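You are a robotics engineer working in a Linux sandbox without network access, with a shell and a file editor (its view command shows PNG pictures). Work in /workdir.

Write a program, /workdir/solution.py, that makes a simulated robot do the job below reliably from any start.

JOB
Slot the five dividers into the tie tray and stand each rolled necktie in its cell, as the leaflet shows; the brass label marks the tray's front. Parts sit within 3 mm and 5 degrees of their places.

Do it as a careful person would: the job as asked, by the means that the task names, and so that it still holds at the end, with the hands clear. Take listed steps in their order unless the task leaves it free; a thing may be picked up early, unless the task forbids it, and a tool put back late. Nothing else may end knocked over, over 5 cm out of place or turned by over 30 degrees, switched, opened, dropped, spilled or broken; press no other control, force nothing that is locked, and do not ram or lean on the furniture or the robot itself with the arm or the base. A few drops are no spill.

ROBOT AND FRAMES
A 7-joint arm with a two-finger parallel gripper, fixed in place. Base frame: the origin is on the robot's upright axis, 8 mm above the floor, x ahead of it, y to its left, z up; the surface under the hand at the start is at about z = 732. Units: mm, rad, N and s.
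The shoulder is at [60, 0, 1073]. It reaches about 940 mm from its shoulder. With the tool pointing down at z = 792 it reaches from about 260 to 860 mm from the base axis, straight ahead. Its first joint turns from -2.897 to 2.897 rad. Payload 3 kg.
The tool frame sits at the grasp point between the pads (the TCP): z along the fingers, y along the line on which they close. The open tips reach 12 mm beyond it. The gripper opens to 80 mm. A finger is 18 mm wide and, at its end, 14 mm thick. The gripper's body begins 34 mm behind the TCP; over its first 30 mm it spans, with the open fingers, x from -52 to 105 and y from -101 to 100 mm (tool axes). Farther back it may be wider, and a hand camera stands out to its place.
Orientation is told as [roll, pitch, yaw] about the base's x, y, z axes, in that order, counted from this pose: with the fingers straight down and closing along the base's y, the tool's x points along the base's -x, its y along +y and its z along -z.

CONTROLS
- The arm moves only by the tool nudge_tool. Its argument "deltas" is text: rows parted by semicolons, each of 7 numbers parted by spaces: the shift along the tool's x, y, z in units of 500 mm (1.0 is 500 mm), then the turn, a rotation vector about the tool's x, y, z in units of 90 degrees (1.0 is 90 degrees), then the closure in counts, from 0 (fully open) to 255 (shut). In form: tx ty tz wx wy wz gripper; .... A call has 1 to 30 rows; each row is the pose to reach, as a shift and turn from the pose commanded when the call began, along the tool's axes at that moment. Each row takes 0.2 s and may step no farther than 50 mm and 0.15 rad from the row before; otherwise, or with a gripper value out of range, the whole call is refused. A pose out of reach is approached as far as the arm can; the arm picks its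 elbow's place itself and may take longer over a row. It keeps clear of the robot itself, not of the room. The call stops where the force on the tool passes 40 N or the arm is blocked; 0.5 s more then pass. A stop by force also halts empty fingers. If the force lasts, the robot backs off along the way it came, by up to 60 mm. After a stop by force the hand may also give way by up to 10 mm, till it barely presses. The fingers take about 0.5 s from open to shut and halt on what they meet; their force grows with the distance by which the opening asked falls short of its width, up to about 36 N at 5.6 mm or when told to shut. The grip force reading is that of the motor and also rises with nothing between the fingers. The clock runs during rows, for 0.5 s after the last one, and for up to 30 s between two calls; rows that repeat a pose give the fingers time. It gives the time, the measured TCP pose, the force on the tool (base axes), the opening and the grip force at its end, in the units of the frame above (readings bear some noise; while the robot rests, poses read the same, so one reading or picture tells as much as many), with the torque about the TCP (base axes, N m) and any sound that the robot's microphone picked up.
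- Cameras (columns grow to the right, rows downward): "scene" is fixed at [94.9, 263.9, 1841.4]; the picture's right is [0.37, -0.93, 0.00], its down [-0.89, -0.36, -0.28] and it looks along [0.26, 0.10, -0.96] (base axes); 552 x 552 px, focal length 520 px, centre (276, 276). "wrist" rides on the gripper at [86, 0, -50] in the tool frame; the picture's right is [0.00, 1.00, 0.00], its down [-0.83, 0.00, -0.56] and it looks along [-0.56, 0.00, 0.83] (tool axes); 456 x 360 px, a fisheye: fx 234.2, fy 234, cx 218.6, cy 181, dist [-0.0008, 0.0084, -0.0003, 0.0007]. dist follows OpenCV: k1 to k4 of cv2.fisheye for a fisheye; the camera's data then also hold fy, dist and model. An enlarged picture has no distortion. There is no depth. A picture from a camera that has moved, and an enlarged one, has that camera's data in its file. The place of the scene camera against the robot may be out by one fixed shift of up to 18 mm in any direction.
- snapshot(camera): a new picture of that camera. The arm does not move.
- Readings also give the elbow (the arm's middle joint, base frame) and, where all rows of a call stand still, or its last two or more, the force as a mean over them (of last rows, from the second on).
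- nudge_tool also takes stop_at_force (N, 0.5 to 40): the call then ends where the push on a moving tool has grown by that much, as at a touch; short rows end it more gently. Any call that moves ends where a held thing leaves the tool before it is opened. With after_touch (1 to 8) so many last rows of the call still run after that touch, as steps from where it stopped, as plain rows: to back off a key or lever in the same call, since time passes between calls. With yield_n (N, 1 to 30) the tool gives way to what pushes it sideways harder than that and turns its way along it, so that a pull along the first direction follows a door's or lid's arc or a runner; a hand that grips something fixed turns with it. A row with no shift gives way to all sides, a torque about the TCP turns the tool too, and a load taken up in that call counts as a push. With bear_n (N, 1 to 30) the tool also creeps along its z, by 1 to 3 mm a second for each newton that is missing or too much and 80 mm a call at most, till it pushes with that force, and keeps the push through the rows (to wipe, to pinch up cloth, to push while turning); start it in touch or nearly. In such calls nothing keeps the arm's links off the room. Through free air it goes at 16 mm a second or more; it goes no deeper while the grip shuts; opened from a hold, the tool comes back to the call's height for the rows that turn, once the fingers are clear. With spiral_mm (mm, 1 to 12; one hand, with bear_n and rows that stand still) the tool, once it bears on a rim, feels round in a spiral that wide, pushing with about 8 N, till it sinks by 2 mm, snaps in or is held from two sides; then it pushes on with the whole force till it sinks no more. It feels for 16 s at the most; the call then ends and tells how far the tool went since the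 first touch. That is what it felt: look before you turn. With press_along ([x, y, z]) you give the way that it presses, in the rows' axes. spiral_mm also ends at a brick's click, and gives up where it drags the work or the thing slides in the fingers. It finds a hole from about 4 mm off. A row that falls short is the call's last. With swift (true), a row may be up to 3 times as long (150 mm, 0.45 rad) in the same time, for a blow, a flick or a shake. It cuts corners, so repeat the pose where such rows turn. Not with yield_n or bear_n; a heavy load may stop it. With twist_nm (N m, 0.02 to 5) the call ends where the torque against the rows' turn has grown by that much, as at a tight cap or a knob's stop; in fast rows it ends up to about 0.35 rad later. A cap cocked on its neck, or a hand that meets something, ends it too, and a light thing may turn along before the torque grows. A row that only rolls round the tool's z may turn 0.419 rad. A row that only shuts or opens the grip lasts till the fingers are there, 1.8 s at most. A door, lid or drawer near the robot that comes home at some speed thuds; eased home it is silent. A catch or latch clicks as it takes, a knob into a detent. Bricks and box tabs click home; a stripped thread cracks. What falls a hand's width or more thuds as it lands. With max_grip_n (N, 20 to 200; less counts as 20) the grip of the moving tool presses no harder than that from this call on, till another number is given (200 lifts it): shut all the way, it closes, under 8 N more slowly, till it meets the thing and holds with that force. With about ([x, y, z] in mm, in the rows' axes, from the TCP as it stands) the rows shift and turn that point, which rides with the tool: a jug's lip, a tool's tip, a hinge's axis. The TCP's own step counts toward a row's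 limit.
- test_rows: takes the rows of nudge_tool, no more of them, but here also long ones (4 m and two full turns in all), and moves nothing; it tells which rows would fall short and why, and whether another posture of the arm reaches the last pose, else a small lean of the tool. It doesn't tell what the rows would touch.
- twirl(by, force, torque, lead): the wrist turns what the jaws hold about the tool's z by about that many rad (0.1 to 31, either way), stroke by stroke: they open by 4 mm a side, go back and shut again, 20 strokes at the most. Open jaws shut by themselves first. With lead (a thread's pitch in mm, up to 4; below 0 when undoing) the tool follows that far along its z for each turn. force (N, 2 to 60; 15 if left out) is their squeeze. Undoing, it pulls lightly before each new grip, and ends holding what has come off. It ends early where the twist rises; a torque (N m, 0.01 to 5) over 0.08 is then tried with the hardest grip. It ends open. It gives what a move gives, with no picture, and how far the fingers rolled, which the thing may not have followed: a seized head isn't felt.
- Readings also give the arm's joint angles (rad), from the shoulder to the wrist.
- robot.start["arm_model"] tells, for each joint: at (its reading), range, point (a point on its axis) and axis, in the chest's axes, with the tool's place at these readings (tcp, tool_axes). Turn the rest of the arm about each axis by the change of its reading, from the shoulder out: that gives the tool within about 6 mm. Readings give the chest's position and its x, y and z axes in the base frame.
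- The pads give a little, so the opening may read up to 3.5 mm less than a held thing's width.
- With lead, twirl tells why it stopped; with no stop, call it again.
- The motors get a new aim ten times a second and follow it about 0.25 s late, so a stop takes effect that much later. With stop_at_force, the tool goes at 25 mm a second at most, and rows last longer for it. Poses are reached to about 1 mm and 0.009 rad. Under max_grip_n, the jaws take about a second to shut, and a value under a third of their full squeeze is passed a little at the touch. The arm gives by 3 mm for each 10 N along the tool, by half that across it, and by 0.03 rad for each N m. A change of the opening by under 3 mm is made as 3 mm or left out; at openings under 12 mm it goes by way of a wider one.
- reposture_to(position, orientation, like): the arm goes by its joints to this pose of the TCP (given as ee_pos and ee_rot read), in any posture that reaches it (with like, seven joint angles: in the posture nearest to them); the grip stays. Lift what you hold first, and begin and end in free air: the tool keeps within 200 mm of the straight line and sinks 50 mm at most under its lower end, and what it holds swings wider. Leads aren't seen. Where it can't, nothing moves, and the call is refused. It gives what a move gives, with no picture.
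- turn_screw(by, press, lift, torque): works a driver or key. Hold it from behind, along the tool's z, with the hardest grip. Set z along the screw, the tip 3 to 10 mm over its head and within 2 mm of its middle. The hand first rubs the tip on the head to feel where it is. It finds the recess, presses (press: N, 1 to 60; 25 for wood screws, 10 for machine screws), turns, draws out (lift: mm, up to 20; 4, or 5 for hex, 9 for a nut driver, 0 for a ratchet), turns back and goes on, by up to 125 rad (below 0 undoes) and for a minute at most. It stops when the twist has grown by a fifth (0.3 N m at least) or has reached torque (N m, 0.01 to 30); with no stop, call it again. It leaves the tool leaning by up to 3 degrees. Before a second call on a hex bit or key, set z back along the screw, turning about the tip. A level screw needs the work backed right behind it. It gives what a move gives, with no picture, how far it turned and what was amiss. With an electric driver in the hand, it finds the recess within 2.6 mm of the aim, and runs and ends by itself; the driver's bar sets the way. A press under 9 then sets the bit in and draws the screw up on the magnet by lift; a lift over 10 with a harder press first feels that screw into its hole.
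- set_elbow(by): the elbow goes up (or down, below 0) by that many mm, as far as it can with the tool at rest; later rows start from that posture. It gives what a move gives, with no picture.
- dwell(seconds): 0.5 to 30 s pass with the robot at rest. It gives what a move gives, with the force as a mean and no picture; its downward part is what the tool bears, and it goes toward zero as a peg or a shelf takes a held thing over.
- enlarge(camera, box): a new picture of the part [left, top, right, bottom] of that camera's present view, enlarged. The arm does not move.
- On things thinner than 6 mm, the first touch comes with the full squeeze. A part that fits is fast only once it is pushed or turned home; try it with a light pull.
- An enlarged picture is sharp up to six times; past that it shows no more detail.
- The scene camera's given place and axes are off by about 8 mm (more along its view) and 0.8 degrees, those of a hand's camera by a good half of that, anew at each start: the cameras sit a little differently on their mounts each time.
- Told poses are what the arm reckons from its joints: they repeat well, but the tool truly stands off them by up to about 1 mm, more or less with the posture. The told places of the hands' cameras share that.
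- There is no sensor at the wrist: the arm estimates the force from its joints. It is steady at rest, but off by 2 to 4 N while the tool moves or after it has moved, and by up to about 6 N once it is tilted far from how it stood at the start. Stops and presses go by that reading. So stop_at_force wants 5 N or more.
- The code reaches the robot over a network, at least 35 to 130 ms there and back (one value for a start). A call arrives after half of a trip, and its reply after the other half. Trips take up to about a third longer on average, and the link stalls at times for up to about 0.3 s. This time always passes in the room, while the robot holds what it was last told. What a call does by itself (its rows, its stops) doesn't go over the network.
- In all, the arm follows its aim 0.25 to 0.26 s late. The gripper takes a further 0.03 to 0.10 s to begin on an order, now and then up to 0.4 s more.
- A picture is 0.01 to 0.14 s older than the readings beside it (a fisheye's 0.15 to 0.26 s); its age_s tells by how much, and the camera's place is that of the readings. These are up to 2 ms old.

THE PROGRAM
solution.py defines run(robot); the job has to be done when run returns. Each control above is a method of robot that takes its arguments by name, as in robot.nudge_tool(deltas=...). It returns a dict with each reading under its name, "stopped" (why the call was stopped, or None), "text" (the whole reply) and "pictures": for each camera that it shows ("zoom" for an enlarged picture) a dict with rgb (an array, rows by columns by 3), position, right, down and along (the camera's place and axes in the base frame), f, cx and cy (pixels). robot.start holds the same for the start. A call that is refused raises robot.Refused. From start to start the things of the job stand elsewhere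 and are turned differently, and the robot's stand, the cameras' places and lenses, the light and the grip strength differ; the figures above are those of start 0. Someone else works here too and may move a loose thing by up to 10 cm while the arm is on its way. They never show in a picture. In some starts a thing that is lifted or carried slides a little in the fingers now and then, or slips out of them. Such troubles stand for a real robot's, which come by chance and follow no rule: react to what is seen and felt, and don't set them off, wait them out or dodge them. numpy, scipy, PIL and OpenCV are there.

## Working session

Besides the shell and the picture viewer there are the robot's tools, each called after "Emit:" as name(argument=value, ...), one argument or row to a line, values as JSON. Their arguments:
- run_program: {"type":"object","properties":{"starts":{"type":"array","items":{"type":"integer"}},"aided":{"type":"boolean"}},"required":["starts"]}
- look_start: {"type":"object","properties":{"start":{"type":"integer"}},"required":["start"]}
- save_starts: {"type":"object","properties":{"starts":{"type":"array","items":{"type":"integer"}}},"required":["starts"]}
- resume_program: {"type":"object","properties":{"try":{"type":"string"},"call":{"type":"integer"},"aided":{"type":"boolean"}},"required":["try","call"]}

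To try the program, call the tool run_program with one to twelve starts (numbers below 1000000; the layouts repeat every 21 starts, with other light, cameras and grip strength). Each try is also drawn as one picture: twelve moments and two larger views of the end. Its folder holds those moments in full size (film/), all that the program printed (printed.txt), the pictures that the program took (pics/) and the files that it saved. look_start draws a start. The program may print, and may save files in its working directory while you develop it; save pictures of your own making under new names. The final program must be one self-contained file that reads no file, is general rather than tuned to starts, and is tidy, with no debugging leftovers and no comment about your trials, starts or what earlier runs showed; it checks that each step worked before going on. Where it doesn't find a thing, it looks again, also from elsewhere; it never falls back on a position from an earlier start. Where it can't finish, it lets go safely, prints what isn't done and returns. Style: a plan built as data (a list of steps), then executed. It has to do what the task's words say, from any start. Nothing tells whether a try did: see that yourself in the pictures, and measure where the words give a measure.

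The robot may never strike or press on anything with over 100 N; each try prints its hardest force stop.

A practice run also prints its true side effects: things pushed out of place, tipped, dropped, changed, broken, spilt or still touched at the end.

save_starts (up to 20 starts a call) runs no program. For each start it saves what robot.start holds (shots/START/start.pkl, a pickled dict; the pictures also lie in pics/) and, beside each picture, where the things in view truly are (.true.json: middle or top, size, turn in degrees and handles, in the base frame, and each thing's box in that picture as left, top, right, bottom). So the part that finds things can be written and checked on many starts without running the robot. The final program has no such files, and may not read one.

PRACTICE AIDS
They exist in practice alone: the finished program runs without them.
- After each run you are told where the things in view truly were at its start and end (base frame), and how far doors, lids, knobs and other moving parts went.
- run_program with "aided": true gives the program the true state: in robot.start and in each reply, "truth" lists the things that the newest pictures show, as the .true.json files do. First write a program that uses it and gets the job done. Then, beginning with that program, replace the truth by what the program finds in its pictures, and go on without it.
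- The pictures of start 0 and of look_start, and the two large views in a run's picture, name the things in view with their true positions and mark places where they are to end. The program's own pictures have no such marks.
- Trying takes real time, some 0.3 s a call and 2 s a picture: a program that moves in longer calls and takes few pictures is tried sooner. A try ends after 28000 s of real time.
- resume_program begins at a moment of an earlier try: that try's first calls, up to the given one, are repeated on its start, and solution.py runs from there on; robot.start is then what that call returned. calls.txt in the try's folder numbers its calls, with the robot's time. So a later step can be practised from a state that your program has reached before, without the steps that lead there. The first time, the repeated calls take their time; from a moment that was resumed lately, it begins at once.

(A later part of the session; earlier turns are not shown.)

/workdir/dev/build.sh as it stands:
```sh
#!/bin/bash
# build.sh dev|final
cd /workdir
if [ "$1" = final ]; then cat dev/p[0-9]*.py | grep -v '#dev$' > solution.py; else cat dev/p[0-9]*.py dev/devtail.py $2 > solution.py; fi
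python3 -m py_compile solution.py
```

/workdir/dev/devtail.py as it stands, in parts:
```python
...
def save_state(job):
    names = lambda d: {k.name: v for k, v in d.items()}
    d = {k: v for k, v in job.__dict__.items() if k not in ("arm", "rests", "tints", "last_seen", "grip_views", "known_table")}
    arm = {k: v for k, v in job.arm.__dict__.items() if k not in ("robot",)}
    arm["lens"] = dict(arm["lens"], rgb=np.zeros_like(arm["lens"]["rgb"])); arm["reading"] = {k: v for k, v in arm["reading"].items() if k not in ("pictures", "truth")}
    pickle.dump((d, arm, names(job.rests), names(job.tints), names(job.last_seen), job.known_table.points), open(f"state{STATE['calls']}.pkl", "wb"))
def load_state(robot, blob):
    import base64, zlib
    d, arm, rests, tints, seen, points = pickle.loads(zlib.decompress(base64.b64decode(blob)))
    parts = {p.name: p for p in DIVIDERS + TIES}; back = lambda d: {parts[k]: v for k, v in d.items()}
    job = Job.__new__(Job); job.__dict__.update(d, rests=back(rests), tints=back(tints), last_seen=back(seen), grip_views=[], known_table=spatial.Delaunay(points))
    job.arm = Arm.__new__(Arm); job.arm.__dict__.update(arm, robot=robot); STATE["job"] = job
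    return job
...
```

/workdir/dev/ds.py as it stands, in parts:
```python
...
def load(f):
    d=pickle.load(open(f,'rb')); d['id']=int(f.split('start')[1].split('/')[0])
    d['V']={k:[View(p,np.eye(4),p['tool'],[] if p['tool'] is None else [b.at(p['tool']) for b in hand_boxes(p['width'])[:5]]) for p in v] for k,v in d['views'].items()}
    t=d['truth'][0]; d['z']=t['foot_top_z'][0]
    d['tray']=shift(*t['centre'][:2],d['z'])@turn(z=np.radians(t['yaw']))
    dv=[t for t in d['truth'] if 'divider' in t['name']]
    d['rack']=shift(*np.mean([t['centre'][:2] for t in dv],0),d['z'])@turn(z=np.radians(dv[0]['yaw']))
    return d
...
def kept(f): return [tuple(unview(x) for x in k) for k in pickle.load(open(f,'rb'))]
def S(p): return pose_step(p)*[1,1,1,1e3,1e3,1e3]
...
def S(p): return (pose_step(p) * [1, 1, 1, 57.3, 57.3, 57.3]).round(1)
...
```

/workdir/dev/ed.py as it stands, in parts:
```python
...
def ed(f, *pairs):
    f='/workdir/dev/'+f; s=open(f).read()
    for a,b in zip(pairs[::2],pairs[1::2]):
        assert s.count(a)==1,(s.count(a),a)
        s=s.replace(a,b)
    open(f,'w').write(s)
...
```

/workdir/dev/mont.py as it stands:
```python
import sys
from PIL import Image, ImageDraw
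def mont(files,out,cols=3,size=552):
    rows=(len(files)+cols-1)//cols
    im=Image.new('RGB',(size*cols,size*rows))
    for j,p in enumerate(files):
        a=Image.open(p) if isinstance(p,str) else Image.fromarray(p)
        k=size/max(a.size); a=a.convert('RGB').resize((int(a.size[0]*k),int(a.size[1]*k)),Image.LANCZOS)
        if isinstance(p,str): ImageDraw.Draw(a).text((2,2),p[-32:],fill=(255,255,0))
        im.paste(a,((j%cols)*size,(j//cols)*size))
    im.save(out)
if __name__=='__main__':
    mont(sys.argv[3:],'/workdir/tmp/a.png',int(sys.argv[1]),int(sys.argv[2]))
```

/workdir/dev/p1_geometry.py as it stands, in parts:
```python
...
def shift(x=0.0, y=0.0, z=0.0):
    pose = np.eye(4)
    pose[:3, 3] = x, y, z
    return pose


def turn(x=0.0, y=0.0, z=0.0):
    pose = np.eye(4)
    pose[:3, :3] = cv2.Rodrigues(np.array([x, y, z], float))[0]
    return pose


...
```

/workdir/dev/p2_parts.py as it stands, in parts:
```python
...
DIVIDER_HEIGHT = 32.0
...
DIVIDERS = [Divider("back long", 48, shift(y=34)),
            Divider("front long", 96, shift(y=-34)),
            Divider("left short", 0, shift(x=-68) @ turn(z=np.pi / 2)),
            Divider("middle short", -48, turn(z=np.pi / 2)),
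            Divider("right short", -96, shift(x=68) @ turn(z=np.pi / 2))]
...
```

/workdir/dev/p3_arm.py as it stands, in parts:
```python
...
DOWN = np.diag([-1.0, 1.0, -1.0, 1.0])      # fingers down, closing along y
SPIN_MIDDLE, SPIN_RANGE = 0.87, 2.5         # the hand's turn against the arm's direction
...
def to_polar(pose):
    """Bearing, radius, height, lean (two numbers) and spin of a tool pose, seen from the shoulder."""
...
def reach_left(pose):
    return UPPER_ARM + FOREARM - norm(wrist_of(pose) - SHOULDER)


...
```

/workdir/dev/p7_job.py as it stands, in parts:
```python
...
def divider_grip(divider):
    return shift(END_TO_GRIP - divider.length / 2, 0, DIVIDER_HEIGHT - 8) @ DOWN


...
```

```bash
cd /workdir && cat dev/p1_geometry.py dev/p2_parts.py dev/p3_arm.py
```

```text
import collections
import functools
import itertools

import cv2
import numpy as np
from scipy import ndimage, optimize, spatial
from scipy.spatial.transform import Rotation


class Trouble(Exception):
    """A step did not work out."""


# ---------------------------------------------------------------- geometry (poses are 4 x 4, mm)

def shift(x=0.0, y=0.0, z=0.0):
    pose = np.eye(4)
    pose[:3, 3] = x, y, z
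    return pose


def turn(x=0.0, y=0.0, z=0.0):
    pose = np.eye(4)
    pose[:3, :3] = cv2.Rodrigues(np.array([x, y, z], float))[0]
    return pose


def step_pose(step):
    return shift(*step[:3]) @ turn(*step[3:])


def pose_step(pose):
    return np.r_[pose[:3, 3], Rotation.from_matrix(pose[:3, :3]).as_rotvec()]


def inv(pose):
    return np.linalg.inv(pose)


def apply(pose, points):
    return np.asarray(points, float) @ pose[:3, :3].T + pose[:3, 3]


def yaw_of(pose):
    return np.arctan2(pose[1, 0], pose[0, 0])


def wrap(angle):
    return (angle + np.pi) % (2 * np.pi) - np.pi


def norm(vectors):
    return np.linalg.norm(vectors, axis=-1)


def unit(vectors):
    return vectors / np.maximum(norm(vectors), 1e-9)[..., None]


def square_grid(half, cell):
    axis = np.arange(-round(half / cell), round(half / cell) + 1) * cell
    x, y = np.meshgrid(axis, axis)
    return np.stack([x, y, 0 * x], -1)


def blur(image, sigma):
    return cv2.GaussianBlur(image.astype(np.float32), (0, 0), sigma)


def placed(shape, pose):
    return [box.at(pose) for box in shape]


class Box:
    """A block between two corners of a frame."""

    def __init__(self, low, high, frame=np.eye(4)):
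        self.half = np.abs(np.subtract(high, low)) / 2
        self.pose = frame @ shift(*np.add(low, high) / 2)

    def at(self, frame):
        return type(self)(-self.half, self.half, frame @ self.pose)

    def top(self):
        return Box((*-self.half[:2], self.half[2] - 0.1), self.half, self.pose)

    def distance(self, points):
        gap = np.abs(apply(inv(self.pose), points)) - self.half
        return norm(np.maximum(gap, 0)) + np.minimum(gap.max(-1), 0)

    def hides(self, eye, points, margin):
        back = inv(self.pose)
        start = apply(back, eye)
        ray = apply(back, points) - start + 1e-9
        one, other = (-self.half - margin - start) / ray, (self.half + margin - start) / ray
        enter, leave = np.minimum(one, other).max(-1), np.maximum(one, other).min(-1)
        return (enter < leave) & (enter < 1) & (leave > 0)

    def skin(self, spacing):
        axes = [np.linspace(-h, h, int(np.ceil(2 * h / spacing)) + 1) for h in self.half]
        grid = np.stack(np.meshgrid(*axes), -1).reshape(-1, 3)
        return apply(self.pose, grid[(np.abs(grid) > self.half - 1e-6).any(1)])


class Drum(Box):
    """The cylinder about z that fills a block."""

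    def distance(self, points):
        local = apply(inv(self.pose), points)
        gap = np.stack([norm(local[..., :2]), np.abs(local[..., 2])], -1) - self.half[1:]
        return norm(np.maximum(gap, 0)) + np.minimum(gap.max(-1), 0)

    def hides(self, eye, points, margin):
        blocks = [Box(-self.half, self.half, self.pose @ turn(z=angle)) for angle in (0, np.pi / 6, np.pi / 3)]
        return np.logical_and.reduce([block.hides(eye, points, margin) for block in blocks])


# ---------------------------------------------------------------- the kit

RIM, FLOOR = 38.0, 6.0                      # heights of the tray's rim and floor over the table
INNER = (134.0, 100.0)                      # half sizes of the tray's inside; its front is at -y
CELL = 68.0
DIVIDER_HEIGHT = 32.0
TIE_RADIUS, TIE_HEIGHT = 25.0, 60.0

# Weights on log colours that set a thing off from its ground.
DARK = np.array([2.0, -2.3, 0.0])           # the tray
WARM = np.array([2.0, 0.0, -2.0])           # the rack
PALE = np.array([1.3, 0.3, -0.7])           # the long dividers
RUDDY = np.array([2.6, -1.8, 0.0])          # the short dividers

SIDES = [turn(z=quarter * np.pi / 2) @ shift(INNER[quarter % 2]) for quarter in range(4)]
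WALLS = [Box((0, -half, 0), (8, half, RIM), side) for side, half in zip(SIDES, [108, 142] * 2)]
RIBS = [Box((-5, slot + way * 2.4, FLOOR), (0, slot + way * 6.4, RIM), side)
        for side, slots in zip(SIDES, [(-34, 34), (-68, 0, 68)] * 2) for slot in slots for way in (-1, 1)]
RACK = [box for side in (-1, 1) for box in (Box((side * 58, -117.5, 0), (side * 82, 117.5, 18)),
                                            Box((-58, side * 97, 0), (58, side * 117.5, 5)))]


class Divider:
    """Its frame lies in the middle of its lower edge, x along it."""

    def __init__(self, name, rack_y, slot):
        self.name = f"{name} divider"
        self.length, self.notches = ((267, [(-68, 0, 24), (0, 0, 24), (68, 0, 24)]) if "long" in name
                                     else (199, [(-34, 0, 8), (34, 0, 8)]))
        self.box = Box((-self.length / 2, -2, 0), (self.length / 2, 2, DIVIDER_HEIGHT))
        self.tone = PALE if "long" in name else RUDDY
        self.in_rack = shift(0, rack_y, 6)
        self.in_tray = shift(z=FLOOR) @ slot
        self.on_stand = shift(0 if "long" in name else 17)      # keeps its notches off the dividers below


DIVIDERS = [Divider("back long", 48, shift(y=34)),
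            Divider("front long", 96, shift(y=-34)),
            Divider("left short", 0, shift(x=-68) @ turn(z=np.pi / 2)),
            Divider("middle short", -48, turn(z=np.pi / 2)),
            Divider("right short", -96, shift(x=68) @ turn(z=np.pi / 2))]


class Tie:
    """Its frame lies in the middle of its top; its tint is the log of its colour over the table's."""

    def __init__(self, colour, tint, place):
        self.name, self.tint = f"{colour} tie", np.array(tint)
        self.box = Drum((-TIE_RADIUS, -TIE_RADIUS, -TIE_HEIGHT), (TIE_RADIUS, TIE_RADIUS, 0))
        self.in_tray = shift(CELL * (place % 4 - 1.5), CELL * (1 - place // 4), FLOOR + TIE_HEIGHT)


# As the leaflet shows them: row by row from the back, each row from the left, all tails to the left.
TIES = [Tie(colour, tint, place) for place, (colour, tint) in enumerate([
    ("red", (-0.08, -1.05, -0.95)), ("orange", (0.16, -0.43, -1.17)),
    ("yellow", (0.22, 0.08, -0.98)), ("green", (-0.98, -0.33, -0.82)),
    ("teal", (-1.10, -0.20, -0.11)), ("blue", (-1.03, -0.76, -0.11)),
    ("purple", (-0.37, -0.76, -0.03)), ("pink", (0.23, -0.21, 0.00)),
    ("white", (0.20, 0.22, 0.21)), ("grey", (-0.24, -0.21, -0.15)),
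    ("brown", (-0.28, -0.62, -0.85))])]


# ---------------------------------------------------------------- the arm and its cameras

SHOULDER = np.array([60.0, 0.0, 1073.0])
DOWN = np.diag([-1.0, 1.0, -1.0, 1.0])      # fingers down, closing along y
SPIN_MIDDLE, SPIN_RANGE = 0.87, 2.5         # the hand's turn against the arm's direction
FULL_OPEN = 80.0
UPPER_ARM, FOREARM, WRIST_RADIUS = 326.5, 392.5, 58.0


def bearing(point):
    return np.arctan2(point[1] - SHOULDER[1], point[0] - SHOULDER[0])


def to_polar(pose):
    """Bearing, radius, height, lean (two numbers) and spin of a tool pose, seen from the shoulder."""
    angle = bearing(pose[:3, 3])
    local = turn(z=-angle) @ pose @ DOWN
    lean = unit(np.cross([0, 0, 1], local[:3, 2])) * np.arccos(np.clip(local[2, 2], -1, 1))
    spin = SPIN_MIDDLE + wrap(yaw_of(turn(*-lean) @ local) - SPIN_MIDDLE)
    return np.array([angle, norm(pose[:2, 3] - SHOULDER[:2]), pose[2, 3], lean[0], lean[1], spin])


def from_polar(angle, radius, height, lean_x=0.0, lean_y=0.0, spin=0.0):
    return (shift(*SHOULDER[:2]) @ turn(z=angle) @ shift(radius, 0, height)
            @ turn(lean_x, lean_y) @ turn(z=spin) @ DOWN)


def arc(origin, goal):
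    """Poses that lead round the shoulder to the goal, starting and ending gently."""
    start, end = to_polar(origin), to_polar(goal)
    change = np.abs(end - start)
    length = norm([change[0] * max(start[1], end[1]), change[1], change[2]])
    angle = (abs((end - start)[[0, 5]].sum()) + norm(change[3:5])
             + change[0] * max(norm(start[3:5]), norm(end[3:5])))
    count = int(max(length / 40, angle / 0.135)) + 3
    speed = np.minimum(np.minimum(np.arange(count), np.arange(count)[::-1]) + 1, 3)
    return [from_polar(*(start + share * (end - start))) for share in np.cumsum(speed) / speed.sum()]


def wrist_of(pose):
    """Where the forearm ends: behind the tool and set off toward the shoulder."""
    along, back = pose[:3, 2], SHOULDER - pose[:3, 3]
    return pose[:3, 3] - 207.0 * along + 88.0 * unit(back - (back @ along) * along)


def reach_left(pose):
    return UPPER_ARM + FOREARM - norm(wrist_of(pose) - SHOULDER)


def forearm_slope(pose):
    """How steeply the forearm's axis points down, with the elbow up."""
    wrist = wrist_of(pose) - SHOULDER
    span = norm(wrist)
    return np.arcsin(-wrist[2] / span) + np.arccos((span ** 2 + FOREARM ** 2 - UPPER_ARM ** 2) / (2 * span * FOREARM)) + 0.21


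def in_reach(pose, spare=0.0):
    _, radius, _, _, inward_lean, spin = to_polar(pose)
    return (reach_left(pose) > 3 and radius > 225 and forearm_slope(pose) - 2.11 < inward_lean < 0.62
            and abs(spin - SPIN_MIDDLE) < SPIN_RANGE - spare)


def told_pose(picture):
    pose = shift(*picture["position"])
    axes = np.column_stack([picture["right"], picture["down"], picture["along"]])
    pose[:3, :3] = Rotation.from_matrix(axes).as_matrix()
    return pose


class View:
    """An undistorted picture with the place it was taken from."""

    def __init__(self, picture, correction, tool=None, blinds=()):
        self.rgb = np.asarray(picture["rgb"], np.float32)
        self.told = told_pose(picture)
        self.pose = self.told @ correction
        self.f = picture["f"]
        self.centre = np.array([picture["cx"], picture["cy"]]) - 0.5
        self.tool = tool
        self.blinds = list(blinds)
        self.blurred = {}

    @property
    def eye(self):
        return self.pose[:3, 3]

    def soft(self):
        return blur(logs(self.rgb), 0.8)

    def project(self, points):
        local = (points - self.eye) @ self.pose[:3, :3]
        return self.f * local[..., :2] / np.maximum(local[..., 2:], 1e-3) + self.centre

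    def inside(self, pixels):
        within = (pixels > 1) & (pixels < len(self.rgb) - 2)
        return within[..., 0] & within[..., 1]

    def shows(self, points, others=()):
        clear = self.inside(self.project(points))
        for box in [*others, *self.blinds]:
            clear &= ~box.hides(self.eye, points, 0.0)
        return clear

    def sample(self, pixels, image=None):
        grids = np.array_split(np.clip(pixels, -1e4, 1e4).astype(np.float32), len(pixels) // 30000 + 1)
        return np.concatenate([cv2.remap(self.rgb if image is None else image, grid, None, cv2.INTER_LINEAR,
                                         borderMode=cv2.BORDER_REPLICATE) for grid in grids])

    def on_level(self, pixels, height):
        flat = (np.asarray(pixels, float) - self.centre) / self.f
        rays = np.concatenate([flat, np.ones_like(flat[..., :1])], -1) @ self.pose[:3, :3].T
        return self.eye + rays * ((height - self.eye[2]) / np.minimum(rays[..., 2:], -0.2))

    def flatten(self, frame, half, cell):
        """The picture laid on the xy plane of a frame: colours, where they are valid, and the points."""
        points = apply(frame, square_grid(half, cell))
        pixels = self.project(points)
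        shrink = round(cell * self.f / norm(frame[:3, 3] - self.eye))
        if shrink not in self.blurred:
            self.blurred[shrink] = blur(self.rgb, 0.4 * max(shrink, 0.1))
        return self.sample(pixels, self.blurred[shrink]), self.shows(points), points


class Arm:
    """Moves the tool through poses of the base frame and takes pictures."""

    def __init__(self, robot):
        self.robot = robot
        self.reading = robot.start
        self.lens = robot.start["pictures"]["wrist"]
        self.aim = self.pose
        self.aim_readings = 3
        self.opening = FULL_OPEN
        self.mount = inv(self.pose) @ told_pose(self.lens)
        self.correction = np.eye(4)

    @property
    def pose(self):
        pose = shift(*self.reading["ee_pos"])
        pose[:3, :3] = Rotation.from_euler("xyz", self.reading["ee_rot"]).as_matrix()
        return pose @ DOWN

    @property
    def width(self):
        return self.reading["gripper_width"]

    def rows(self, poses):
        closure = round(255 * (1 - self.opening / FULL_OPEN))
        steps = np.array([pose_step(inv(self.aim) @ pose) for pose in poses])
        for before, rotation in zip(steps[:, 3:], steps[1:, 3:]):
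            rotation += unit(rotation) * 2 * np.pi * round((before - rotation) @ unit(rotation) / (2 * np.pi))
        steps /= np.repeat([500, np.pi / 2], 3)
        return "; ".join(" ".join(f"{v:.7f}" for v in step) + f" {closure}" for step in steps)

    def send(self, poses, free=True, **options):
        """Runs one row per pose; returns why the arm stopped early, or None."""
        for first in range(0, len(poses), 30):
            part = poses[first:first + 30]
            self.reading = self.robot.nudge_tool(deltas=self.rows(part), **options)
            miss = pose_step(inv(part[-1]) @ self.pose)
            short = "out of reach" in self.reading["text"] or norm(miss[:3]) > 14 or norm(miss[3:]) > 0.12
            if self.reading["stopped"] or short:
                self.aim, self.aim_readings = self.pose, 0
                return self.reading["stopped"] or "it fell short"
            self.aim = part[-1]
        if free:
            # Rows count from the commanded pose, which is not told: average it from the readings.
            self.aim_readings = min(self.aim_readings + 1, 12)
            self.aim = self.aim @ step_pose(pose_step(inv(self.aim) @ self.pose) / self.aim_readings)
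        return None

    def line(self, *goals, pace=25.0, **options):
        """Straight moves from goal to goal, at pace mm a row."""
        poses, here = [], self.aim
        for goal in goals:
            step = pose_step(inv(here) @ goal)
            count = int(max(norm(step[:3]) / pace, norm(step[3:]) / min(0.12, 0.03 * pace))) + 1
            poses += [here @ step_pose(step * (i + 1) / count) for i in range(count)]
            here = goal
        return self.send(poses + [here] * 2, **options)

    def can_follow(self, poses):
        sparse = poses[::-1][::len(poses) // 30 + 2][::-1]
        text = self.robot.test_rows(deltas=self.rows(sparse))["text"]
        if "fall short" in text: log("TEST", self.reading["joint angles"], to_polar(poses[0]), to_polar(poses[-1]), len(sparse), text[:600])  #dev
        return "fall short" not in text

    def raise_elbow(self):
        """Turns of the hand swing the elbow aside; this brings it back over the arm's line."""
        wrist, elbow = wrist_of(self.pose) - SHOULDER, self.reading["elbow"] - SHOULDER
        if abs(elbow @ unit(np.cross(wrist, [0, 0, 1]))) > 60:
            before = self.reading  #dev
            self.reading = self.robot.set_elbow(by=300)
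            log("  elbow", before["joint angles"], self.reading["joint angles"], self.reading["clock"] - before["clock"], S(inv(self.aim) @ self.pose))  #dev

    def jaws(self, opening):
        self.opening = opening
        self.send([self.aim] * 3, free=False, max_grip_n=60)      # any limit makes the jaws close gently

    @property
    def camera(self):
        """The wrist camera's true seat in the tool frame."""
        return self.mount @ self.correction

    def window(self, low, high):
        """An enlarged wrist picture between two corners, given as tangents of the angle off the camera's axis."""
        low, high = np.clip([low, high], (-1.3, -1.1), (1.3, 0.75))
        corners = np.array([[(x, y) for x in (low[0], high[0])] for y in (low[1], high[1])])
        pixels = unit(corners) * np.arctan(norm(corners))[..., None] * self.lens["f"] + [self.lens["cx"], self.lens["cy"]]
        size = np.array(self.lens["rgb"].shape[1::-1])
        first = np.clip(np.floor([pixels[:, 0, 0].max(), pixels[0, :, 1].max()]), 0, size - 12)
        last = np.clip(np.ceil([pixels[:, 1, 0].min(), pixels[1, :, 1].min()]), first + 12, size)
        picture = self.robot.enlarge(camera="wrist", box=[int(v) for v in (*first, *last)])["pictures"]["zoom"]
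        tool = told_pose(picture) @ inv(self.mount)
        return View(picture, self.correction, tool, placed(hand_boxes(self.width)[:5], tool))

    def look(self, points):
        """An enlarged wrist picture that covers the points, as far as they are in view."""
        local = apply(inv(self.pose @ self.camera), points).reshape(-1, 3)
        flat = local[:, :2] / np.maximum(local[:, 2:], 1)
        return self.window(flat.min(0), flat.max(0))


def hand_boxes(opening):
    """Finger tips, finger roots, body, the block on its back, the camera and the wrist (tool frame)."""
    gap = opening / 2
    boxes = [Box((-9.5, side * gap, -14), (9.5, side * (gap + 15), 12)) for side in (-1, 1)]
    boxes += [Box((-11, side * gap, -36), (11, side * (gap + 27), -14)) for side in (-1, 1)]
    return boxes + [Box((-26, -102, -105), (26, 102, -34)), Box((-52, -20, -105), (-26, 20, -55)),
                    Box((60, -20, -110), (107, 20, -32)), Drum((-60, -60, -290), (60, 60, -105))]


@functools.lru_cache
def hand_skin(opening):
    return np.concatenate([box.skin(min(0.6 * box.half.min() + 1, 22)) for box in hand_boxes(opening)])


def clearance(poses, skin, boxes):
    """For each pose, how far its skin points stay from the boxes (30 mm at most)."""
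    poses = np.array(poses)
    points = skin @ poses[:, :3, :3].transpose(0, 2, 1) + poses[:, None, :3, 3]
    least = np.full(points.shape[:2], 30.0)
    for box in boxes:
        span = np.abs(box.pose[:3, :3]) @ box.half + 30
        near = np.logical_and.reduce([np.abs(points[..., i] - box.pose[i, 3]) < span[i] for i in range(3)])
        least[near] = np.minimum(least[near], box.distance(points[near]))
    return least.min(1)
```

```bash
cd /workdir && cat tmp/lg.sh; ls runs | tail -9; cat dev/ed.py
```

```text
#!/bin/bash
# lg.sh RUN from to
awk -v a=${2:-0} -v b=${3:-99999} '{n=substr($1,2)+0; if(n>=a&&n<=b) print}' /workdir/runs/$1/log.txt | grep -v -E "TINT|  tie |guess|no tie|sight tray|sight rack|elbow|notches|find |label|calib${4:+|$4}" | sed -E 's/ +/ /g' | cut -c1-170
029_start331
029_start332
030_start11
030_start220
030_start230
030_start241
030_start315
030_start321
030_start325
import sys
def ed(f, *pairs):
    f='/workdir/dev/'+f; s=open(f).read()
    for a,b in zip(pairs[::2],pairs[1::2]):
        assert s.count(a)==1,(s.count(a),a)
        s=s.replace(a,b)
    open(f,'w').write(s)
def cut(f,a,b,new):
    f='/workdir/dev/'+f; s=open(f).read(); i=s.index(a); j=s.index(b,i); open(f,'w').write(s[:i]+new+s[j:])
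```

```bash
cd /workdir && python3 - <<'E'
import sys; sys.path.insert(0,'dev')
from ed import *
ed('devtail.py','"grip_views", "known_table")}','"grip_views", "known_table", "sure_tails")}','grip_views=[], known_table','grip_views=[], sure_tails=set(), known_table')
ed('ds.py','grip_views=[], known_table','grip_views=[], sure_tails=set(), known_table')
E
dev/build.sh final
for s in 241 230; do echo "--- $s"; cat runs/030_start$s/printed.txt | head -3; grep -v -E "TINT|  tie |no tie|sight tray|elbow|find |label" runs/030_start$s/log.txt | sed -E 's/ +/ /g' | cut -c1-170 | tail -32; done
```

```text
--- 241
slot in the left short divider: the rack is not where it was
Traceback (most recent call last):
[0] == look over the table
[27] calibrate 0.59 [ 3. -2.4 -2.5 0.3 -0. -0. ] ERR[-0.3 -0.1 -0.4] 0.3 tilt 0
[56] == slot in the back long divider
[59] sight rack 0.63 0.89 [-0.2 0.2 0. 0. 0. 0.2] -
[59] fallen grip 4 [121.5 0. 26. 180. -0. 0. ] [10.]
[68] held back long divider 3.9 ERR[ 0.3 1.1 -0.4] 0.2 tilt 0
[77] end 0.61 [-1. 0.3 0. -0. 0. -0. ] ERR[-0.2 0.1 -0.4] 0.4 tilt 0
[79] end 0.63 [-0.2 0.3 0. -0. 0. -0. ] ERR[-0.5 0.1 -0.4] 0.4 tilt 0
[81] end 0.64 [ 0. 0.2 0. -0. 0. -0. ] ERR[-0.5 0.1 -0.4] 0.4 tilt 0
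[86] held back long divider 3.9 ERR[-0.5 0.2 -0.4] 0.2 tilt 0
[91] slid? 0.0 0.96
[92] slid? -0.5 0.62
[98] slid? 0.5 0.94
[105] check end 0.73 [0.5 0.2]
[106] check end 0.66 [-0.2 -0.2]
[106] == slot in the front long divider
[109] sight rack 0.67 0.87 [ 0.6 -0.1 0. -0. -0. 0.1] -
[109] fallen grip 4 [ 121.5 1.5 26.2 -165.7 0. 0. ] [6.73]
[118] held front long divider 5.0 ERR[-2.1 0.5 -2.4] -0.4 tilt 7
[127] end 0.65 [-0.2 0.8 0. -0. -0. 0. ] ERR[-0.7 -0.2 -0.4] 0.4 tilt 0
[129] end 0.66 [-0. 0.7 0. -0. -0. 0. ] ERR[-0.7 -0.2 -0.4] 0.4 tilt 0
[131] end 0.66 [-0. 0.7 0. -0. -0. 0. ] ERR[-0.7 -0.2 -0.4] 0.4 tilt 0
[136] held front long divider 3.9 ERR[-0.7 -0.1 -0.4] 0.4 tilt 0
[141] slid? 0.0 0.96
[142] slid? -0.5 0.67
[148] slid? 0.0 0.95
[155] check end 0.55 [-0.2 -0.2]
[156] check end 0.84 [ 0.2 -0.2]
[156] == slot in the left short divider
[159] sight rack 0.65 0.81 [-0.2 9. 0. -0. -0. 0.2] -
[159] TROUBLE the rack is not where it was
[160] real 185.81 cpu 13.34 MB 164 {'test_rows': (25, 5), 'nudge_tool': (72, 123), 'enlarge': (63, 36)}
--- 230
look over the table: the looks at the tray do not agree
slot in the front long divider: the front long divider is not between the fingers
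Traceback (most recent call last):
[0] == look over the table
[24] calibrate 4.21 [ 3.5 -2.3 -0.2 -0.5 0.6 -0.6] ERR[0.2 0.1 0.2] 0.1 tilt 0
[24] TROUBLE the looks at the tray do not agree
[49] calibrate 0.79 [ 3.2 -2.4 -0.8 -0.5 0.6 -0.2] ERR[0.2 0.3 0.7] -0.3 tilt 0
[81] == slot in the back long divider
[84] sight rack 0.71 0.77 [ 0.5 -0.2 -0. 0. -0. 0.1] -
[84] fallen grip 4 [ 121.5 1.5 26.2 -165.7 0. 0. ] [6.73]
[93] held back long divider 5.0 ERR[-1.2 -2.5 -1.4] -0.6 tilt 7
[103] end 0.73 [-0. 0.8 0. -0. -0. -0. ] ERR[-0.2 0.5 0.7] -0.3 tilt 0
[105] end 0.73 [-0. 0.8 0. -0. -0. -0. ] ERR[-0.2 0.5 0.7] -0.3 tilt 0
[107] end 0.73 [-0. 0.8 0. -0. -0. -0. ] ERR[-0.2 0.5 0.7] -0.3 tilt 0
[112] held back long divider 4.0 ERR[0.5 0.2 0.7] -0.3 tilt 0
[117] slid? 0.0 0.94
[118] slid? 1.0 0.78
[124] slid? 0.5 0.95
[131] check end 0.58 [0. 0.]
[132] check end 0.79 [0.5 0. ]
[132] == slot in the front long divider
[135] sight rack 0.7 0.72 [-1.1 6.5 -0. 0. -0. 0. ] -
[135] fallen grip 4 [ 24.3 -1. 33.8 -151.4 0. 0. ] [1.]
[140] !! nudge_tool [348.6, 822.5, 789.4] [-0.5, -0.7, 1.4] stopped in row 9: the force on the tool changed by as much as was aske 
[142] TROUBLE the front long divider is not between the fingers
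```

```bash
cd /workdir && cat tmp/reach.py | head -40; ls shots | wc -l; ls shots/241 shots/241/pics 2>/dev/null; cat dev/p5_things.py | head -60
```

```text
exec(open('/workdir/dev/ds.py').read())
import json
out=[]
for d in sorted(glob.glob('shots/*')):
    T={}
    for f in glob.glob(d+'/pics/*.true.json'):
        j=json.load(open(f)); j=j if isinstance(j,list) else j.get('things',j)
        for t in j: T[tuple(t['centre'])]=t
    T=list(T.values()); tr=[t for t in T if 'tray' in t['name']]
    if not tr: continue
    t=tr[0]; tray=shift(*t['centre'])@turn(z=np.radians(t['yaw']))@shift(0,1,-19)
    cells=[tray@p.in_tray@shift(z=-12)@DOWN for p in TIES]
    dv=[norm(np.array(t['centre'][:2])-SHOULDER[:2]) for t in T if 'divider' in t['name']]
    ti=[norm(np.array(t['centre'][:2])-SHOULDER[:2]) for t in T if 'neck' in t['name']]
    out.append((int(d[6:]),min(map(reach_left,cells)),min(to_polar(c)[1] for c in cells),max(dv+[0]),max(ti+[0]),min(ti+[999])))
out=np.array(out); print(len(out))
for c,s in ((1,1),(2,1),(3,-1),(4,-1),(5,1)): print(c,[(int(r[0]),int(r[c])) for r in out[np.argsort(s*out[:,c])[:7]]])
85
shots/241:
pics
start.pkl

shots/241/pics:
000_scene.json
000_scene.png
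000_scene.true.json
000_wrist.json
000_wrist.png
000_wrist.true.json
# ---------------------------------------------------------------- the leaflet

LEAFLET_FACE = shift(z=133) @ turn(x=np.pi / 3)
LEAFLET = Box((-214, -154, -25), (214, 154, 2), LEAFLET_FACE)


def leaflet_probes():
    """Pairs of white paper and darker points: across the leaflet's border and its three dark drawings."""
    light, dark = [], []
    for x, y, half_x, half_y, way in ((0, 0, 213, 152, -1), (154, -88, 46, 36, 1), (52, -82, 30, 22, 1),
                                      (-154, 35, 34, 20, 1)):
        depth = way * (4 if half_x > 40 else 13)
        for share, side in itertools.product(np.linspace(-0.8, 0.8, 9 if way < 0 else 3), (-1, 1)):
            for probes, step in ((light, depth), (dark, -way * 6)):
                probes += [(x + share * half_x, y + side * (half_y + step), 0),
                           (x + side * (half_x + step), y + share * half_y, 0)]
    return apply(LEAFLET_FACE, light + dark)


def find_leaflet(view, guess, span, swing):
    image = 2 * logs(view.rgb).mean(2)
    pixel = view.f / norm(guess[:3, 3] - view.eye)
    pose, _ = search_probes(view, 2 * blur(image, 6 * pixel), leaflet_probes(), guess,
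                            (span, span, 0, swing), (10, 10, 1, 0.06))
    return search_probes(view, blur(image, 2 * pixel), leaflet_probes(), pose, (16, 16, 0, 0.06), (2, 2, 1, 0.015))


# ---------------------------------------------------------------- a divider's upper edge, seen from close by

def find_end(view, end, span, tone):
    """Moves a frame on the end of a divider's upper edge (x along the edge) to where that end is seen."""
    probes = [probe for out in (-0.6, 0.6) for mark in np.linspace(-1, 1, 8) for side in (-1, 1)
              for probe in ((6 + 4 * mark, side * (2 + out), 0), (-out, mark, 0), (-out, mark, 0), (-out, mark, 0))]
    image = blur(logs(view.rgb) @ tone, 0.4 * view.f / norm(end[:3, 3] - view.eye))
    return search_probes(view, image, probes, end, (span, 7, 0, 0), (0.25, 0.25, 1, 1), 2)


def edge_profile(view, spot, lower=0.0):
    """The pattern of edges across a divider's upper edge, supposing it lay lower than a frame on it."""
    eye = apply(inv(spot), view.eye)
    strip = np.stack(np.meshgrid(np.linspace(-3, 3, 25), np.linspace(-3.5, 3.5, 281), 0), -1)[:, :, 0]
    colours = view.sample(view.project(apply(spot, strip - lower * eye / eye[2]))).mean(1)
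    change = np.sqrt(norm(ndimage.gaussian_filter1d(logs(colours), 2, axis=0, order=1)))
    return unit(change - change.mean())


def divider_has_slid(before, after, spot):
    """Compares two pictures of a spot (in the tool frame) on a held divider, by how wide its edge looks."""
    depths = np.arange(-10, 16, 0.5)
    matches = np.dot([edge_profile(after, after.tool @ spot, depth) for depth in depths],
                     edge_profile(before, before.tool @ spot))
    log("  slid?", depths[matches.argmax()], matches.max())  #dev
    return abs(depths[matches.argmax()]) > 3 or matches.max() < 0.3


# ---------------------------------------------------------------- the ties (a tie's frame lies on its top)

PITCH = 5.56                                # of the roll's spiral, whose tail points along -x
```

```bash
cd /workdir && cat > tmp/rk.py <<'E'
exec(open('/workdir/dev/ds.py').read())
for s in (241,230,325,220):
    K=kept(f'runs/030_start{s}/data.pkl')
    rack=[k for k in K if k[0]=='sightrack'][0][2]
    print(s,'rack',S(rack),'polar',to_polar(rack@DOWN)[:2])
    for d in DIVIDERS:
        pose=rack@d.in_rack; out=[]
        marks = np.linspace(-1, 1, 11) * (d.length / 2 - 12)
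        for lean in (0,.15,.3,.45,.6,-.15,-.3):
            tips = 12 * np.cos(lean) + 9.5 * abs(np.sin(lean))
            G=[pose@shift(x, 0, DIVIDER_HEIGHT) @ turn(z=f) @ shift(z=tips - 18) @ turn(y=lean) @ DOWN for x in marks for f in (0,np.pi)]
            out.append(max([reach_left(g) for g in G if abs(to_polar(g)[5]-SPIN_MIDDLE)<SPIN_RANGE]))
        print('  ',d.name,np.array(out).round(0), max(reach_left(pose@turn(z=f)@divider_grip(d)) for f in (0,np.pi)).round())
E
python3 tmp/rk.py
```

```text
241 rack [ 617.8  663.4  734.6    0.    -0.  -104.8] polar [  0.87 866.75]
   back long divider [ 17.  -9. -36. -65. -94.  40.  60.] -42.0
   front long divider [  -9.  -34.  -61.  -89. -117.   13.   32.] -67.0
   left short divider [  12.  -15.  -44.  -74. -104.   36.   57.] -50.0
   middle short divider [ 33.   5. -24. -55. -86.  57.  79.] -31.0
   right short divider [ 51.  23.  -7. -38. -70.  77.  98.] -13.0
230 rack [280.2 746.4 743.7   0.   -0.  -28.8] polar [  1.28 778.2 ]
   back long divider [ -8.  -7.  -8. -10. -14.  -7.  -8.] -15.0
   front long divider [-56. -55. -55. -57. -61. -55. -55.] -62.0
   left short divider [37. 33. 28. 21. 12. 39. 40.] 26.0
   middle short divider [84. 80. 74. 67. 58. 87. 87.] 73.0
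   right short divider [131. 127. 121. 113. 104. 134. 134.] 119.0
325 rack [ 617.   664.6  749.1   -0.     0.  -104.6] polar [  0.87 867.12]
   back long divider [ 18.  -8. -35. -64. -93.  42.  62.] -41.0
   front long divider [  -8.  -33.  -60.  -88. -116.   14.   34.] -66.0
   left short divider [  13.  -14.  -43.  -72. -103.   37.   59.] -49.0
   middle short divider [ 34.   7. -23. -53. -84.  59.  81.] -29.0
   right short divider [ 53.  25.  -5. -37. -68.  79. 101.] -12.0
220 rack [245.5 815.6 749.2  -0.   -0.  -59.8] polar [  1.35 836.4 ]
   back long divider [ 13.  -6. -27. -49. -71.  30.  45.] -32.0
   front long divider [ -25.  -43.  -63.  -84. -106.   -9.    6.] -68.0
   left short divider [ 27.   6. -16. -40. -64.  46.  62.] -21.0
   middle short divider [ 61.  40.  16.  -8. -33.  81.  98.] 11.0
   right short divider [ 94.  72.  47.  22.  -5. 115. 132.] 41.0
```

```bash
cd /workdir && diff tmp/p7_with_rack_drag.py dev/p7_job.py | grep '^<' | cut -c3-; for s in 325 329 330; do echo -- $s; cat runs/029_start$s/printed.txt | head -8; done; grep -l "rack" runs/029*/printed.txt
```

```text
def fallen_divider_grips(divider):
        self.drawn = 0.0                    # how far the rack has been drawn toward the robot
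        spots = [held] if part in TIES else [held @ shift(x - part.length / 2, 0, DIVIDER_HEIGHT) for x in (7, 58)]
    def has_slid(self):
        return any(compare(view, self.look_at_grip(spot), spot) for spot, view in self.grip_views)
    # ------------------------------------------------------------ dividers
    def rack_pose(self, divider, rack):
        """The divider's frame in the rack, turned so that its grip lies on the robot's side."""
        ways = [rack @ divider.in_rack @ turn(z=flip) for flip in (0, np.pi)]
        ways = [way for way in ways if abs(to_polar(way @ DOWN)[5] - SPIN_MIDDLE) < SPIN_RANGE - 0.2]
        return max(ways, key=lambda way: reach_left(way @ divider_grip(divider)))
    def grasp_in_rack(self, divider, grip):
        self.travel(self.above(self.rack_pose(divider, self.frames["rack"]) @ grip))
        pose = self.rack_pose(divider, self.frames["rack"])
        pose = self.sight_end(divider, pose, 10, 45)
    def slide_rack(self, distance):
        """Draws the rack along its rails, by the foremost divider."""
        handle, rack = DIVIDERS[-1], self.frames["rack"]
        skin = np.concatenate([box.skin(10) for box in RACK + self.contents("rack")])
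        way = [rack @ shift(y=-step) for step in np.linspace(0, distance, 8)]
        if clearance(way, skin, self.obstacles("rack", *self.parts_in("rack"))).min() < 1:
            raise Trouble("something stands in the rack's way")
        self.grasp_in_rack(handle, shift(z=DIVIDER_HEIGHT - 8) @ DOWN)
        rack, start = self.frames["rack"], shift(z=1) @ self.arm.aim
        self.arm.line(start, shift(*-distance * rack[:3, 1]) @ start, pace=5, stop_at_force=12)
        moved = (start - self.arm.aim)[:3, 3] @ rack[:3, 1]
        self.frames["rack"], self.drawn = rack @ shift(y=-moved), self.drawn + moved
        self.release("rack", handle.in_rack)
        self.sight("rack")
        if abs(moved - distance) > 3:
            raise Trouble("the rack did not slide all the way")

    def draw_rack_near(self, divider):
        for distance in range(0, 200, 10):
            grip = self.rack_pose(divider, self.frames["rack"] @ shift(y=-distance)) @ divider_grip(divider)
            if reach_left(grip) > (12 if distance else 5):
                if distance:
                    self.slide_rack(distance)
                return

    def put_rack_back(self):
        if self.drawn > 5:
            self.slide_rack(-self.drawn)

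    def grasp_fallen_divider(self, divider):
        for width, grips in fallen_divider_grips(divider):
        raise Trouble(f"the hand has no room to take the fallen {divider.name}")
        if self.has_slid():
        self.sight("tray")
            self.grasp_fallen_divider(divider)
            self.draw_rack_near(divider)
            self.grasp_in_rack(divider, divider_grip(divider))
            self.check_divider(divider)
            self.rests[tie] = self.holder(tie), found.pose
            self.rests[tie] = "loose", found.pose
        *[(f"slot in the {divider.name}", Job.slot_divider, (divider,)) for divider in DIVIDERS[:-1]],
        ("put the rack back", Job.put_rack_back, ()),
        (f"slot in the {DIVIDERS[-1].name}", Job.slot_divider, (DIVIDERS[-1],)),
-- 325
slot in the back long divider: there is no clear way for the hand
slot in the back long divider: the rack was not found again
slot in the back long divider: the rack was not found again
slot in the back long divider: the rack was not found again
slot in the back long divider: the rack was not found again
slot in the back long divider: the rack was not found again
Not done: slot in the back long divider; slot in the front long divider; slot in the left short divider; slot in the middle short divider; put the rack back; slot in the right short divider; stand the red tie in its cell; stand the orange tie in its cell; stand the yellow tie in its cell; stand the green tie in its cell; stand the teal tie in its cell; stand the blue tie in its cell; stand the purple tie in its cell; stand the pink tie in its cell; stand the white tie in its cell; stand the grey tie in its cell; stand the brown tie in its cell; check the filled tray; take the hand away
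worst dividers [389.4  80.    0. ] ties [301.7 118.    0. ]
-- 329
-- 330
slot in the back long divider: the back long divider has slid in the fingers
slot in the back long divider: the back long divider has slid in the fingers
stand the green tie in its cell: the hand was stopped (stopped in row 6: the force on the tool changed by as
stand the green tie in its cell: the green tie has slipped out of the fingers
stand the pink tie in its cell: the pink tie has slipped out of the fingers
check the filled tray: the brown tie has slipped out of the fingers
Done.
worst dividers [0.7 0.  0. ] ties [1.9 2.  0. ]
runs/029_start325/printed.txtcat: runs/029_start329/printed.txt: No such file or directory
```

```bash
cd /workdir && ls runs/030_start11; cat > tmp/rk2.py <<'E'
exec(open('/workdir/dev/ds.py').read())
import json
rows=[]
for d in sorted(glob.glob('shots/*')):
    T={}
    for f in glob.glob(d+'/pics/*.true.json'):
        j=json.load(open(f)); j=j if isinstance(j,list) else j.get('things',j)
        for t in j: T[tuple(t['centre'])]=t
    T=list(T.values()); tr=[t for t in T if 'tray' in t['name']]
    dv=[t for t in T if 'divider' in t['name']]
    if not tr or not dv: continue
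    worst=[]
    for t in dv:
        L=max(t['size']); D=DIVIDERS[0] if L>230 else DIVIDERS[2]
        pose=shift(*t['centre'])@turn(z=np.radians(t['yaw']))@shift(z=-16)
        marks = np.linspace(-1, 1, 11) * (D.length / 2 - 12)
        std=max([reach_left(g) for g in (pose@turn(z=f)@divider_grip(D) for f in (0,np.pi)) if abs(to_polar(g)[5]-SPIN_MIDDLE)<SPIN_RANGE-.2])
        o=[std]
        for rolls,leans in (([0],[0]),([0],[.3,-.3]),([.12,-.12],[0,.3,-.3])):
            G=[pose@shift(x, 0, DIVIDER_HEIGHT) @turn(x=r)@ turn(z=f) @ shift(z=-6) @ turn(y=l) @ DOWN for x in marks for f in (0,np.pi) for r in rolls for l in leans]
            o.append(max([reach_left(g) for g in G if abs(to_polar(g)[5]-SPIN_MIDDLE)<SPIN_RANGE]))
        worst.append(o)
    s=int(d[6:]); rows.append((s%21,s,np.round(tr[0]['centre'][:2]),len(dv),np.min(worst,0).round()))
for r in sorted(rows,key=lambda r:r[:2]):
    if r[4][0]<7 or len(sys.argv)>1: print(*r)
E
python3 tmp/rk2.py; python3 tmp/rk2.py 1 | head -24
```

```text
calls.txt
data.pkl
film
film.png
log.txt
pics
printed.txt
solution.py
state239.pkl
5 236 [552. 273.] 5 [-5. 29. 52. 70.]
8 8 [602. 299.] 5 [-41.  -1.  26.  42.]
8 218 [602. 299.] 5 [-41.  -1.  26.  41.]
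8 239 [602. 299.] 5 [-40.  -0.  27.  43.]
10 10 [598. 191.] 5 [-4. 46. 80. 93.]
10 220 [429. 548.] 5 [-67. -24.   7.  22.]
10 241 [559. 344.] 5 [-66.  -8.  33.  43.]
11 11 [359. 604.] 5 [-3. 15. 24. 43.]
11 200 [359. 604.] 5 [-2. 16. 25. 44.]
11 221 [359. 604.] 5 [-1. 17. 26. 46.]
11 242 [359. 604.] 5 [-2. 15. 24. 44.]
13 13 [487. 437.] 5 [-22.  14.  39.  56.]
13 202 [487. 437.] 5 [-23.  14.  38.  55.]
13 223 [487. 437.] 5 [-23.  14.  38.  55.]
13 244 [487. 437.] 5 [-24.  12.  36.  53.]
15 15 [313. 538.] 5 [ 1. 42. 69. 84.]
15 204 [313. 538.] 5 [ 2. 43. 70. 86.]
15 225 [313. 538.] 5 [ 2. 43. 71. 87.]
15 246 [313. 538.] 5 [ 2. 43. 71. 87.]
16 16 [ 605. -108.] 5 [-14.  43.  84.  95.]
16 247 [ 605. -108.] 5 [-14.  43.  84.  95.]
18 18 [468. 470.] 5 [-45. -36. -34. -14.]
18 207 [468. 471.] 5 [-44. -35. -33. -13.]
18 228 [468. 470.] 5 [-44. -35. -33. -13.]
18 249 [468. 470.] 5 [-44. -36. -34. -14.]
20 20 [429. 459.] 5 [-63. -56. -56. -34.]
20 209 [429. 459.] 5 [-61. -54. -54. -32.]
20 230 [429. 459.] 5 [-62. -55. -54. -33.]
20 251 [429. 459.] 5 [-62. -55. -55. -34.]
0 0 [449. 371.] 5 [ 63.  82.  91. 110.]
0 21 [449. 371.] 5 [ 65.  84.  94. 113.]
0 42 [449. 371.] 5 [ 64.  84.  93. 112.]
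0 210 [449. 371.] 5 [ 64.  83.  93. 112.]
0 231 [449. 371.] 5 [ 65.  84.  93. 112.]
0 252 [449. 371.] 5 [ 63.  82.  91. 110.]
1 1 [421. 576.] 5 [ 77. 102. 116. 135.]
1 22 [421. 576.] 5 [ 74.  99. 113. 131.]
1 211 [421. 576.] 5 [ 77. 102. 116. 135.]
1 232 [421. 576.] 5 [ 77. 102. 116. 135.]
1 253 [421. 576.] 5 [ 75. 100. 114. 133.]
2 2 [453. 469.] 5 [ 98. 139. 166. 181.]
2 23 [453. 469.] 5 [ 97. 138. 165. 180.]
2 212 [453. 469.] 5 [ 95. 137. 163. 178.]
2 233 [453. 469.] 5 [ 97. 138. 165. 181.]
2 254 [453. 469.] 5 [ 97. 138. 165. 180.]
3 3 [480. 406.] 5 [ 81. 115. 137. 154.]
3 213 [480. 406.] 5 [ 82. 116. 138. 155.]
3 234 [480. 406.] 5 [ 82. 116. 138. 155.]
3 255 [480. 406.] 5 [ 83. 117. 139. 156.]
4 4 [399. 373.] 5 [108. 122. 126. 146.]
4 214 [400. 372.] 5 [110. 124. 129. 149.]
4 235 [399. 373.] 5 [108. 122. 126. 146.]
4 256 [399. 373.] 5 [109. 122. 127. 146.]
```

```bash
cd /workdir && grep -E "draw tray|sight tray" runs/030_start11/log.txt | sed -E 's/ +/ /g' | cut -c1-150 | head -14; echo; tail -14 runs/030_start11/log.txt | sed -E 's/ +/ /g' | cut -c1-150; echo; tail -12 runs/030_start315/log.txt | sed -E 's/ +/ /g' | cut -c1-150
```

```text
[56] sight tray 0.93 0.96 [ 0. -0.1 -0. -0. 0. -0. ] ERR[ 0.6 -0.4 -0.4] 0.1 tilt 0
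[56] draw tray [-119. -17. 40. 0. 180. 0.] 14.34
[64] sight tray 0.8 0.92 [-30.8 -5.3 -0. -0. 0. -0.6] ERR[ 0.4 -0.3 -0.4] -0.5 tilt 0
[65] sight tray 0.86 0.97 [-0.1 -0.1 0. -0. 0. 0. ] ERR[ 0.4 -0.4 -0.4] -0.5 tilt 0
[80] sight tray 0.95 0.99 [ 0.4 0.8 -0. 0. 0. -0.1] ERR[ 0.1 0.4 -0.4] -0.6 tilt 0
[91] sight tray 0.91 0.99 [ 1. 1.9 -0. 0. 0. -0.1] ERR[ 0.1 0.4 -0.4] 0.3 tilt 0
[95] sight tray 0.95 1.0 [-0.4 -0.2 -0. 0. 0. -0. ] ERR[ 0. -0.1 -0.4] 0.3 tilt 0
[97] draw tray [-119. -17. 40. 0. 180. 0.] 43.26
[106] sight tray 0.83 0.9 [-30.7 -5.8 0. -0. 0. -0.7] ERR[-0.2 0. -0.4] -0.4 tilt 0
[107] sight tray 0.9 0.99 [-0. -0.2 0. -0. 0. -0. ] ERR[ 0. -0.1 -0.4] -0.4 tilt 0
[123] sight tray 0.96 0.97 [-0. 0.3 -0. 0. 0. 0.1] ERR[-0.3 0. -0.4] -0.3 tilt 0
[141] sight tray 0.87 0.93 [ 0.5 0.3 -0. -0. 0. -0.1] ERR[-0.2 0.6 -0.4] -0.4 tilt 0
[152] sight tray 0.88 0.95 [ 1.3 1.6 -0. 0. 0. -0.1] ERR[ 0.4 -0.3 -0.4] -0.6 tilt 0
[156] sight tray 0.89 0.98 [-0.5 -0.1 -0. 0. 0. 0. ] ERR[ 0.2 -0.8 -0.4] -0.6 tilt 0

[212] slid? 0.0 0.85
[215] sight tray 0.91 0.91 [-2.3 -1.4 0. -0. 0. -0.2] ERR[ 0.1 -0.4 -0.4] 0.3 tilt 0
[218] sight tray 0.94 1.0 [ 0.2 -0.1 -0. -0. 0. -0. ] ERR[ 0.2 -0.3 -0.4] 0.3 tilt 0
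[219] check end 0.79 [ 0.3 -0.2]
[220] check end 0.65 [-0.2 0. ]
[220] == slot in the right short divider
[223] sight rack 0.67 0.76 [ 0.5 -0.2 -0. 0. -0. -0. ] -
[225] end 0.72 [-1. -3.5 0. -0. -0. 0. ] ERR[-0.7 -1.8 -0.4] -0.5 tilt 7
[231] held right short divider 4.0 ERR[ 0.1 -0.2 -0.4] -0.2 tilt 0
[235] sight tray 0.94 0.97 [ 0.1 0.2 -0. -0. -0. -0. ] ERR[ 0.1 -0.2 -0.4] 0.3 tilt 0
[236] slid? 0.0 0.97
[237] slid? 3.5 0.8
[237] TROUBLE the right short divider has slid in the fingers
[239] real 277.37 cpu 22.63 MB 177 {'test_rows': (33, 6), 'nudge_tool': (110, 190), 'enlarge': (93, 50), 'set_elbow': (3, 3)}

[115] check end 0.64 [ 0.5 -0. ]
[116] check end 0.78 [0. 0.3]
[116] == slot in the left short divider
[119] sight rack 0.63 0.7 [-1.4 0.8 -0. -0. -0. -0.2] -
[121] end 0.75 [-0.7 3.3 0. 0. 0. -0. ] ERR[ 1.3 1.5 -0.5] -0.1 tilt 6
[127] held left short divider 3.5 ERR[ 0.3 -0.5 -0.5] -0.3 tilt 0
[129] elbow [0.937, 0.677, 0.41, 1.763, -0.361, 0.78, -0.927] [1.07, 0.648, 0.262, 1.77, -0.227, 0.756, -1.007] 1.1 [ 0.1 -0.2 0.1 -0.1 0. 0.2]
[132] sight tray 0.92 0.96 [-0.6 -0.2 0. 0. -0. 0. ] ERR[-0.3 -0.1 -0.5] 0.0 tilt 0
[133] slid? 0.0 0.85
[134] slid? 4.5 0.67
[134] TROUBLE the left short divider has slid in the fingers
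[136] real 161.26 cpu 12.31 MB 164 {'test_rows': (21, 4), 'nudge_tool': (55, 101), 'enlarge': (58, 34), 'set_elbow': (2, 3)}
```

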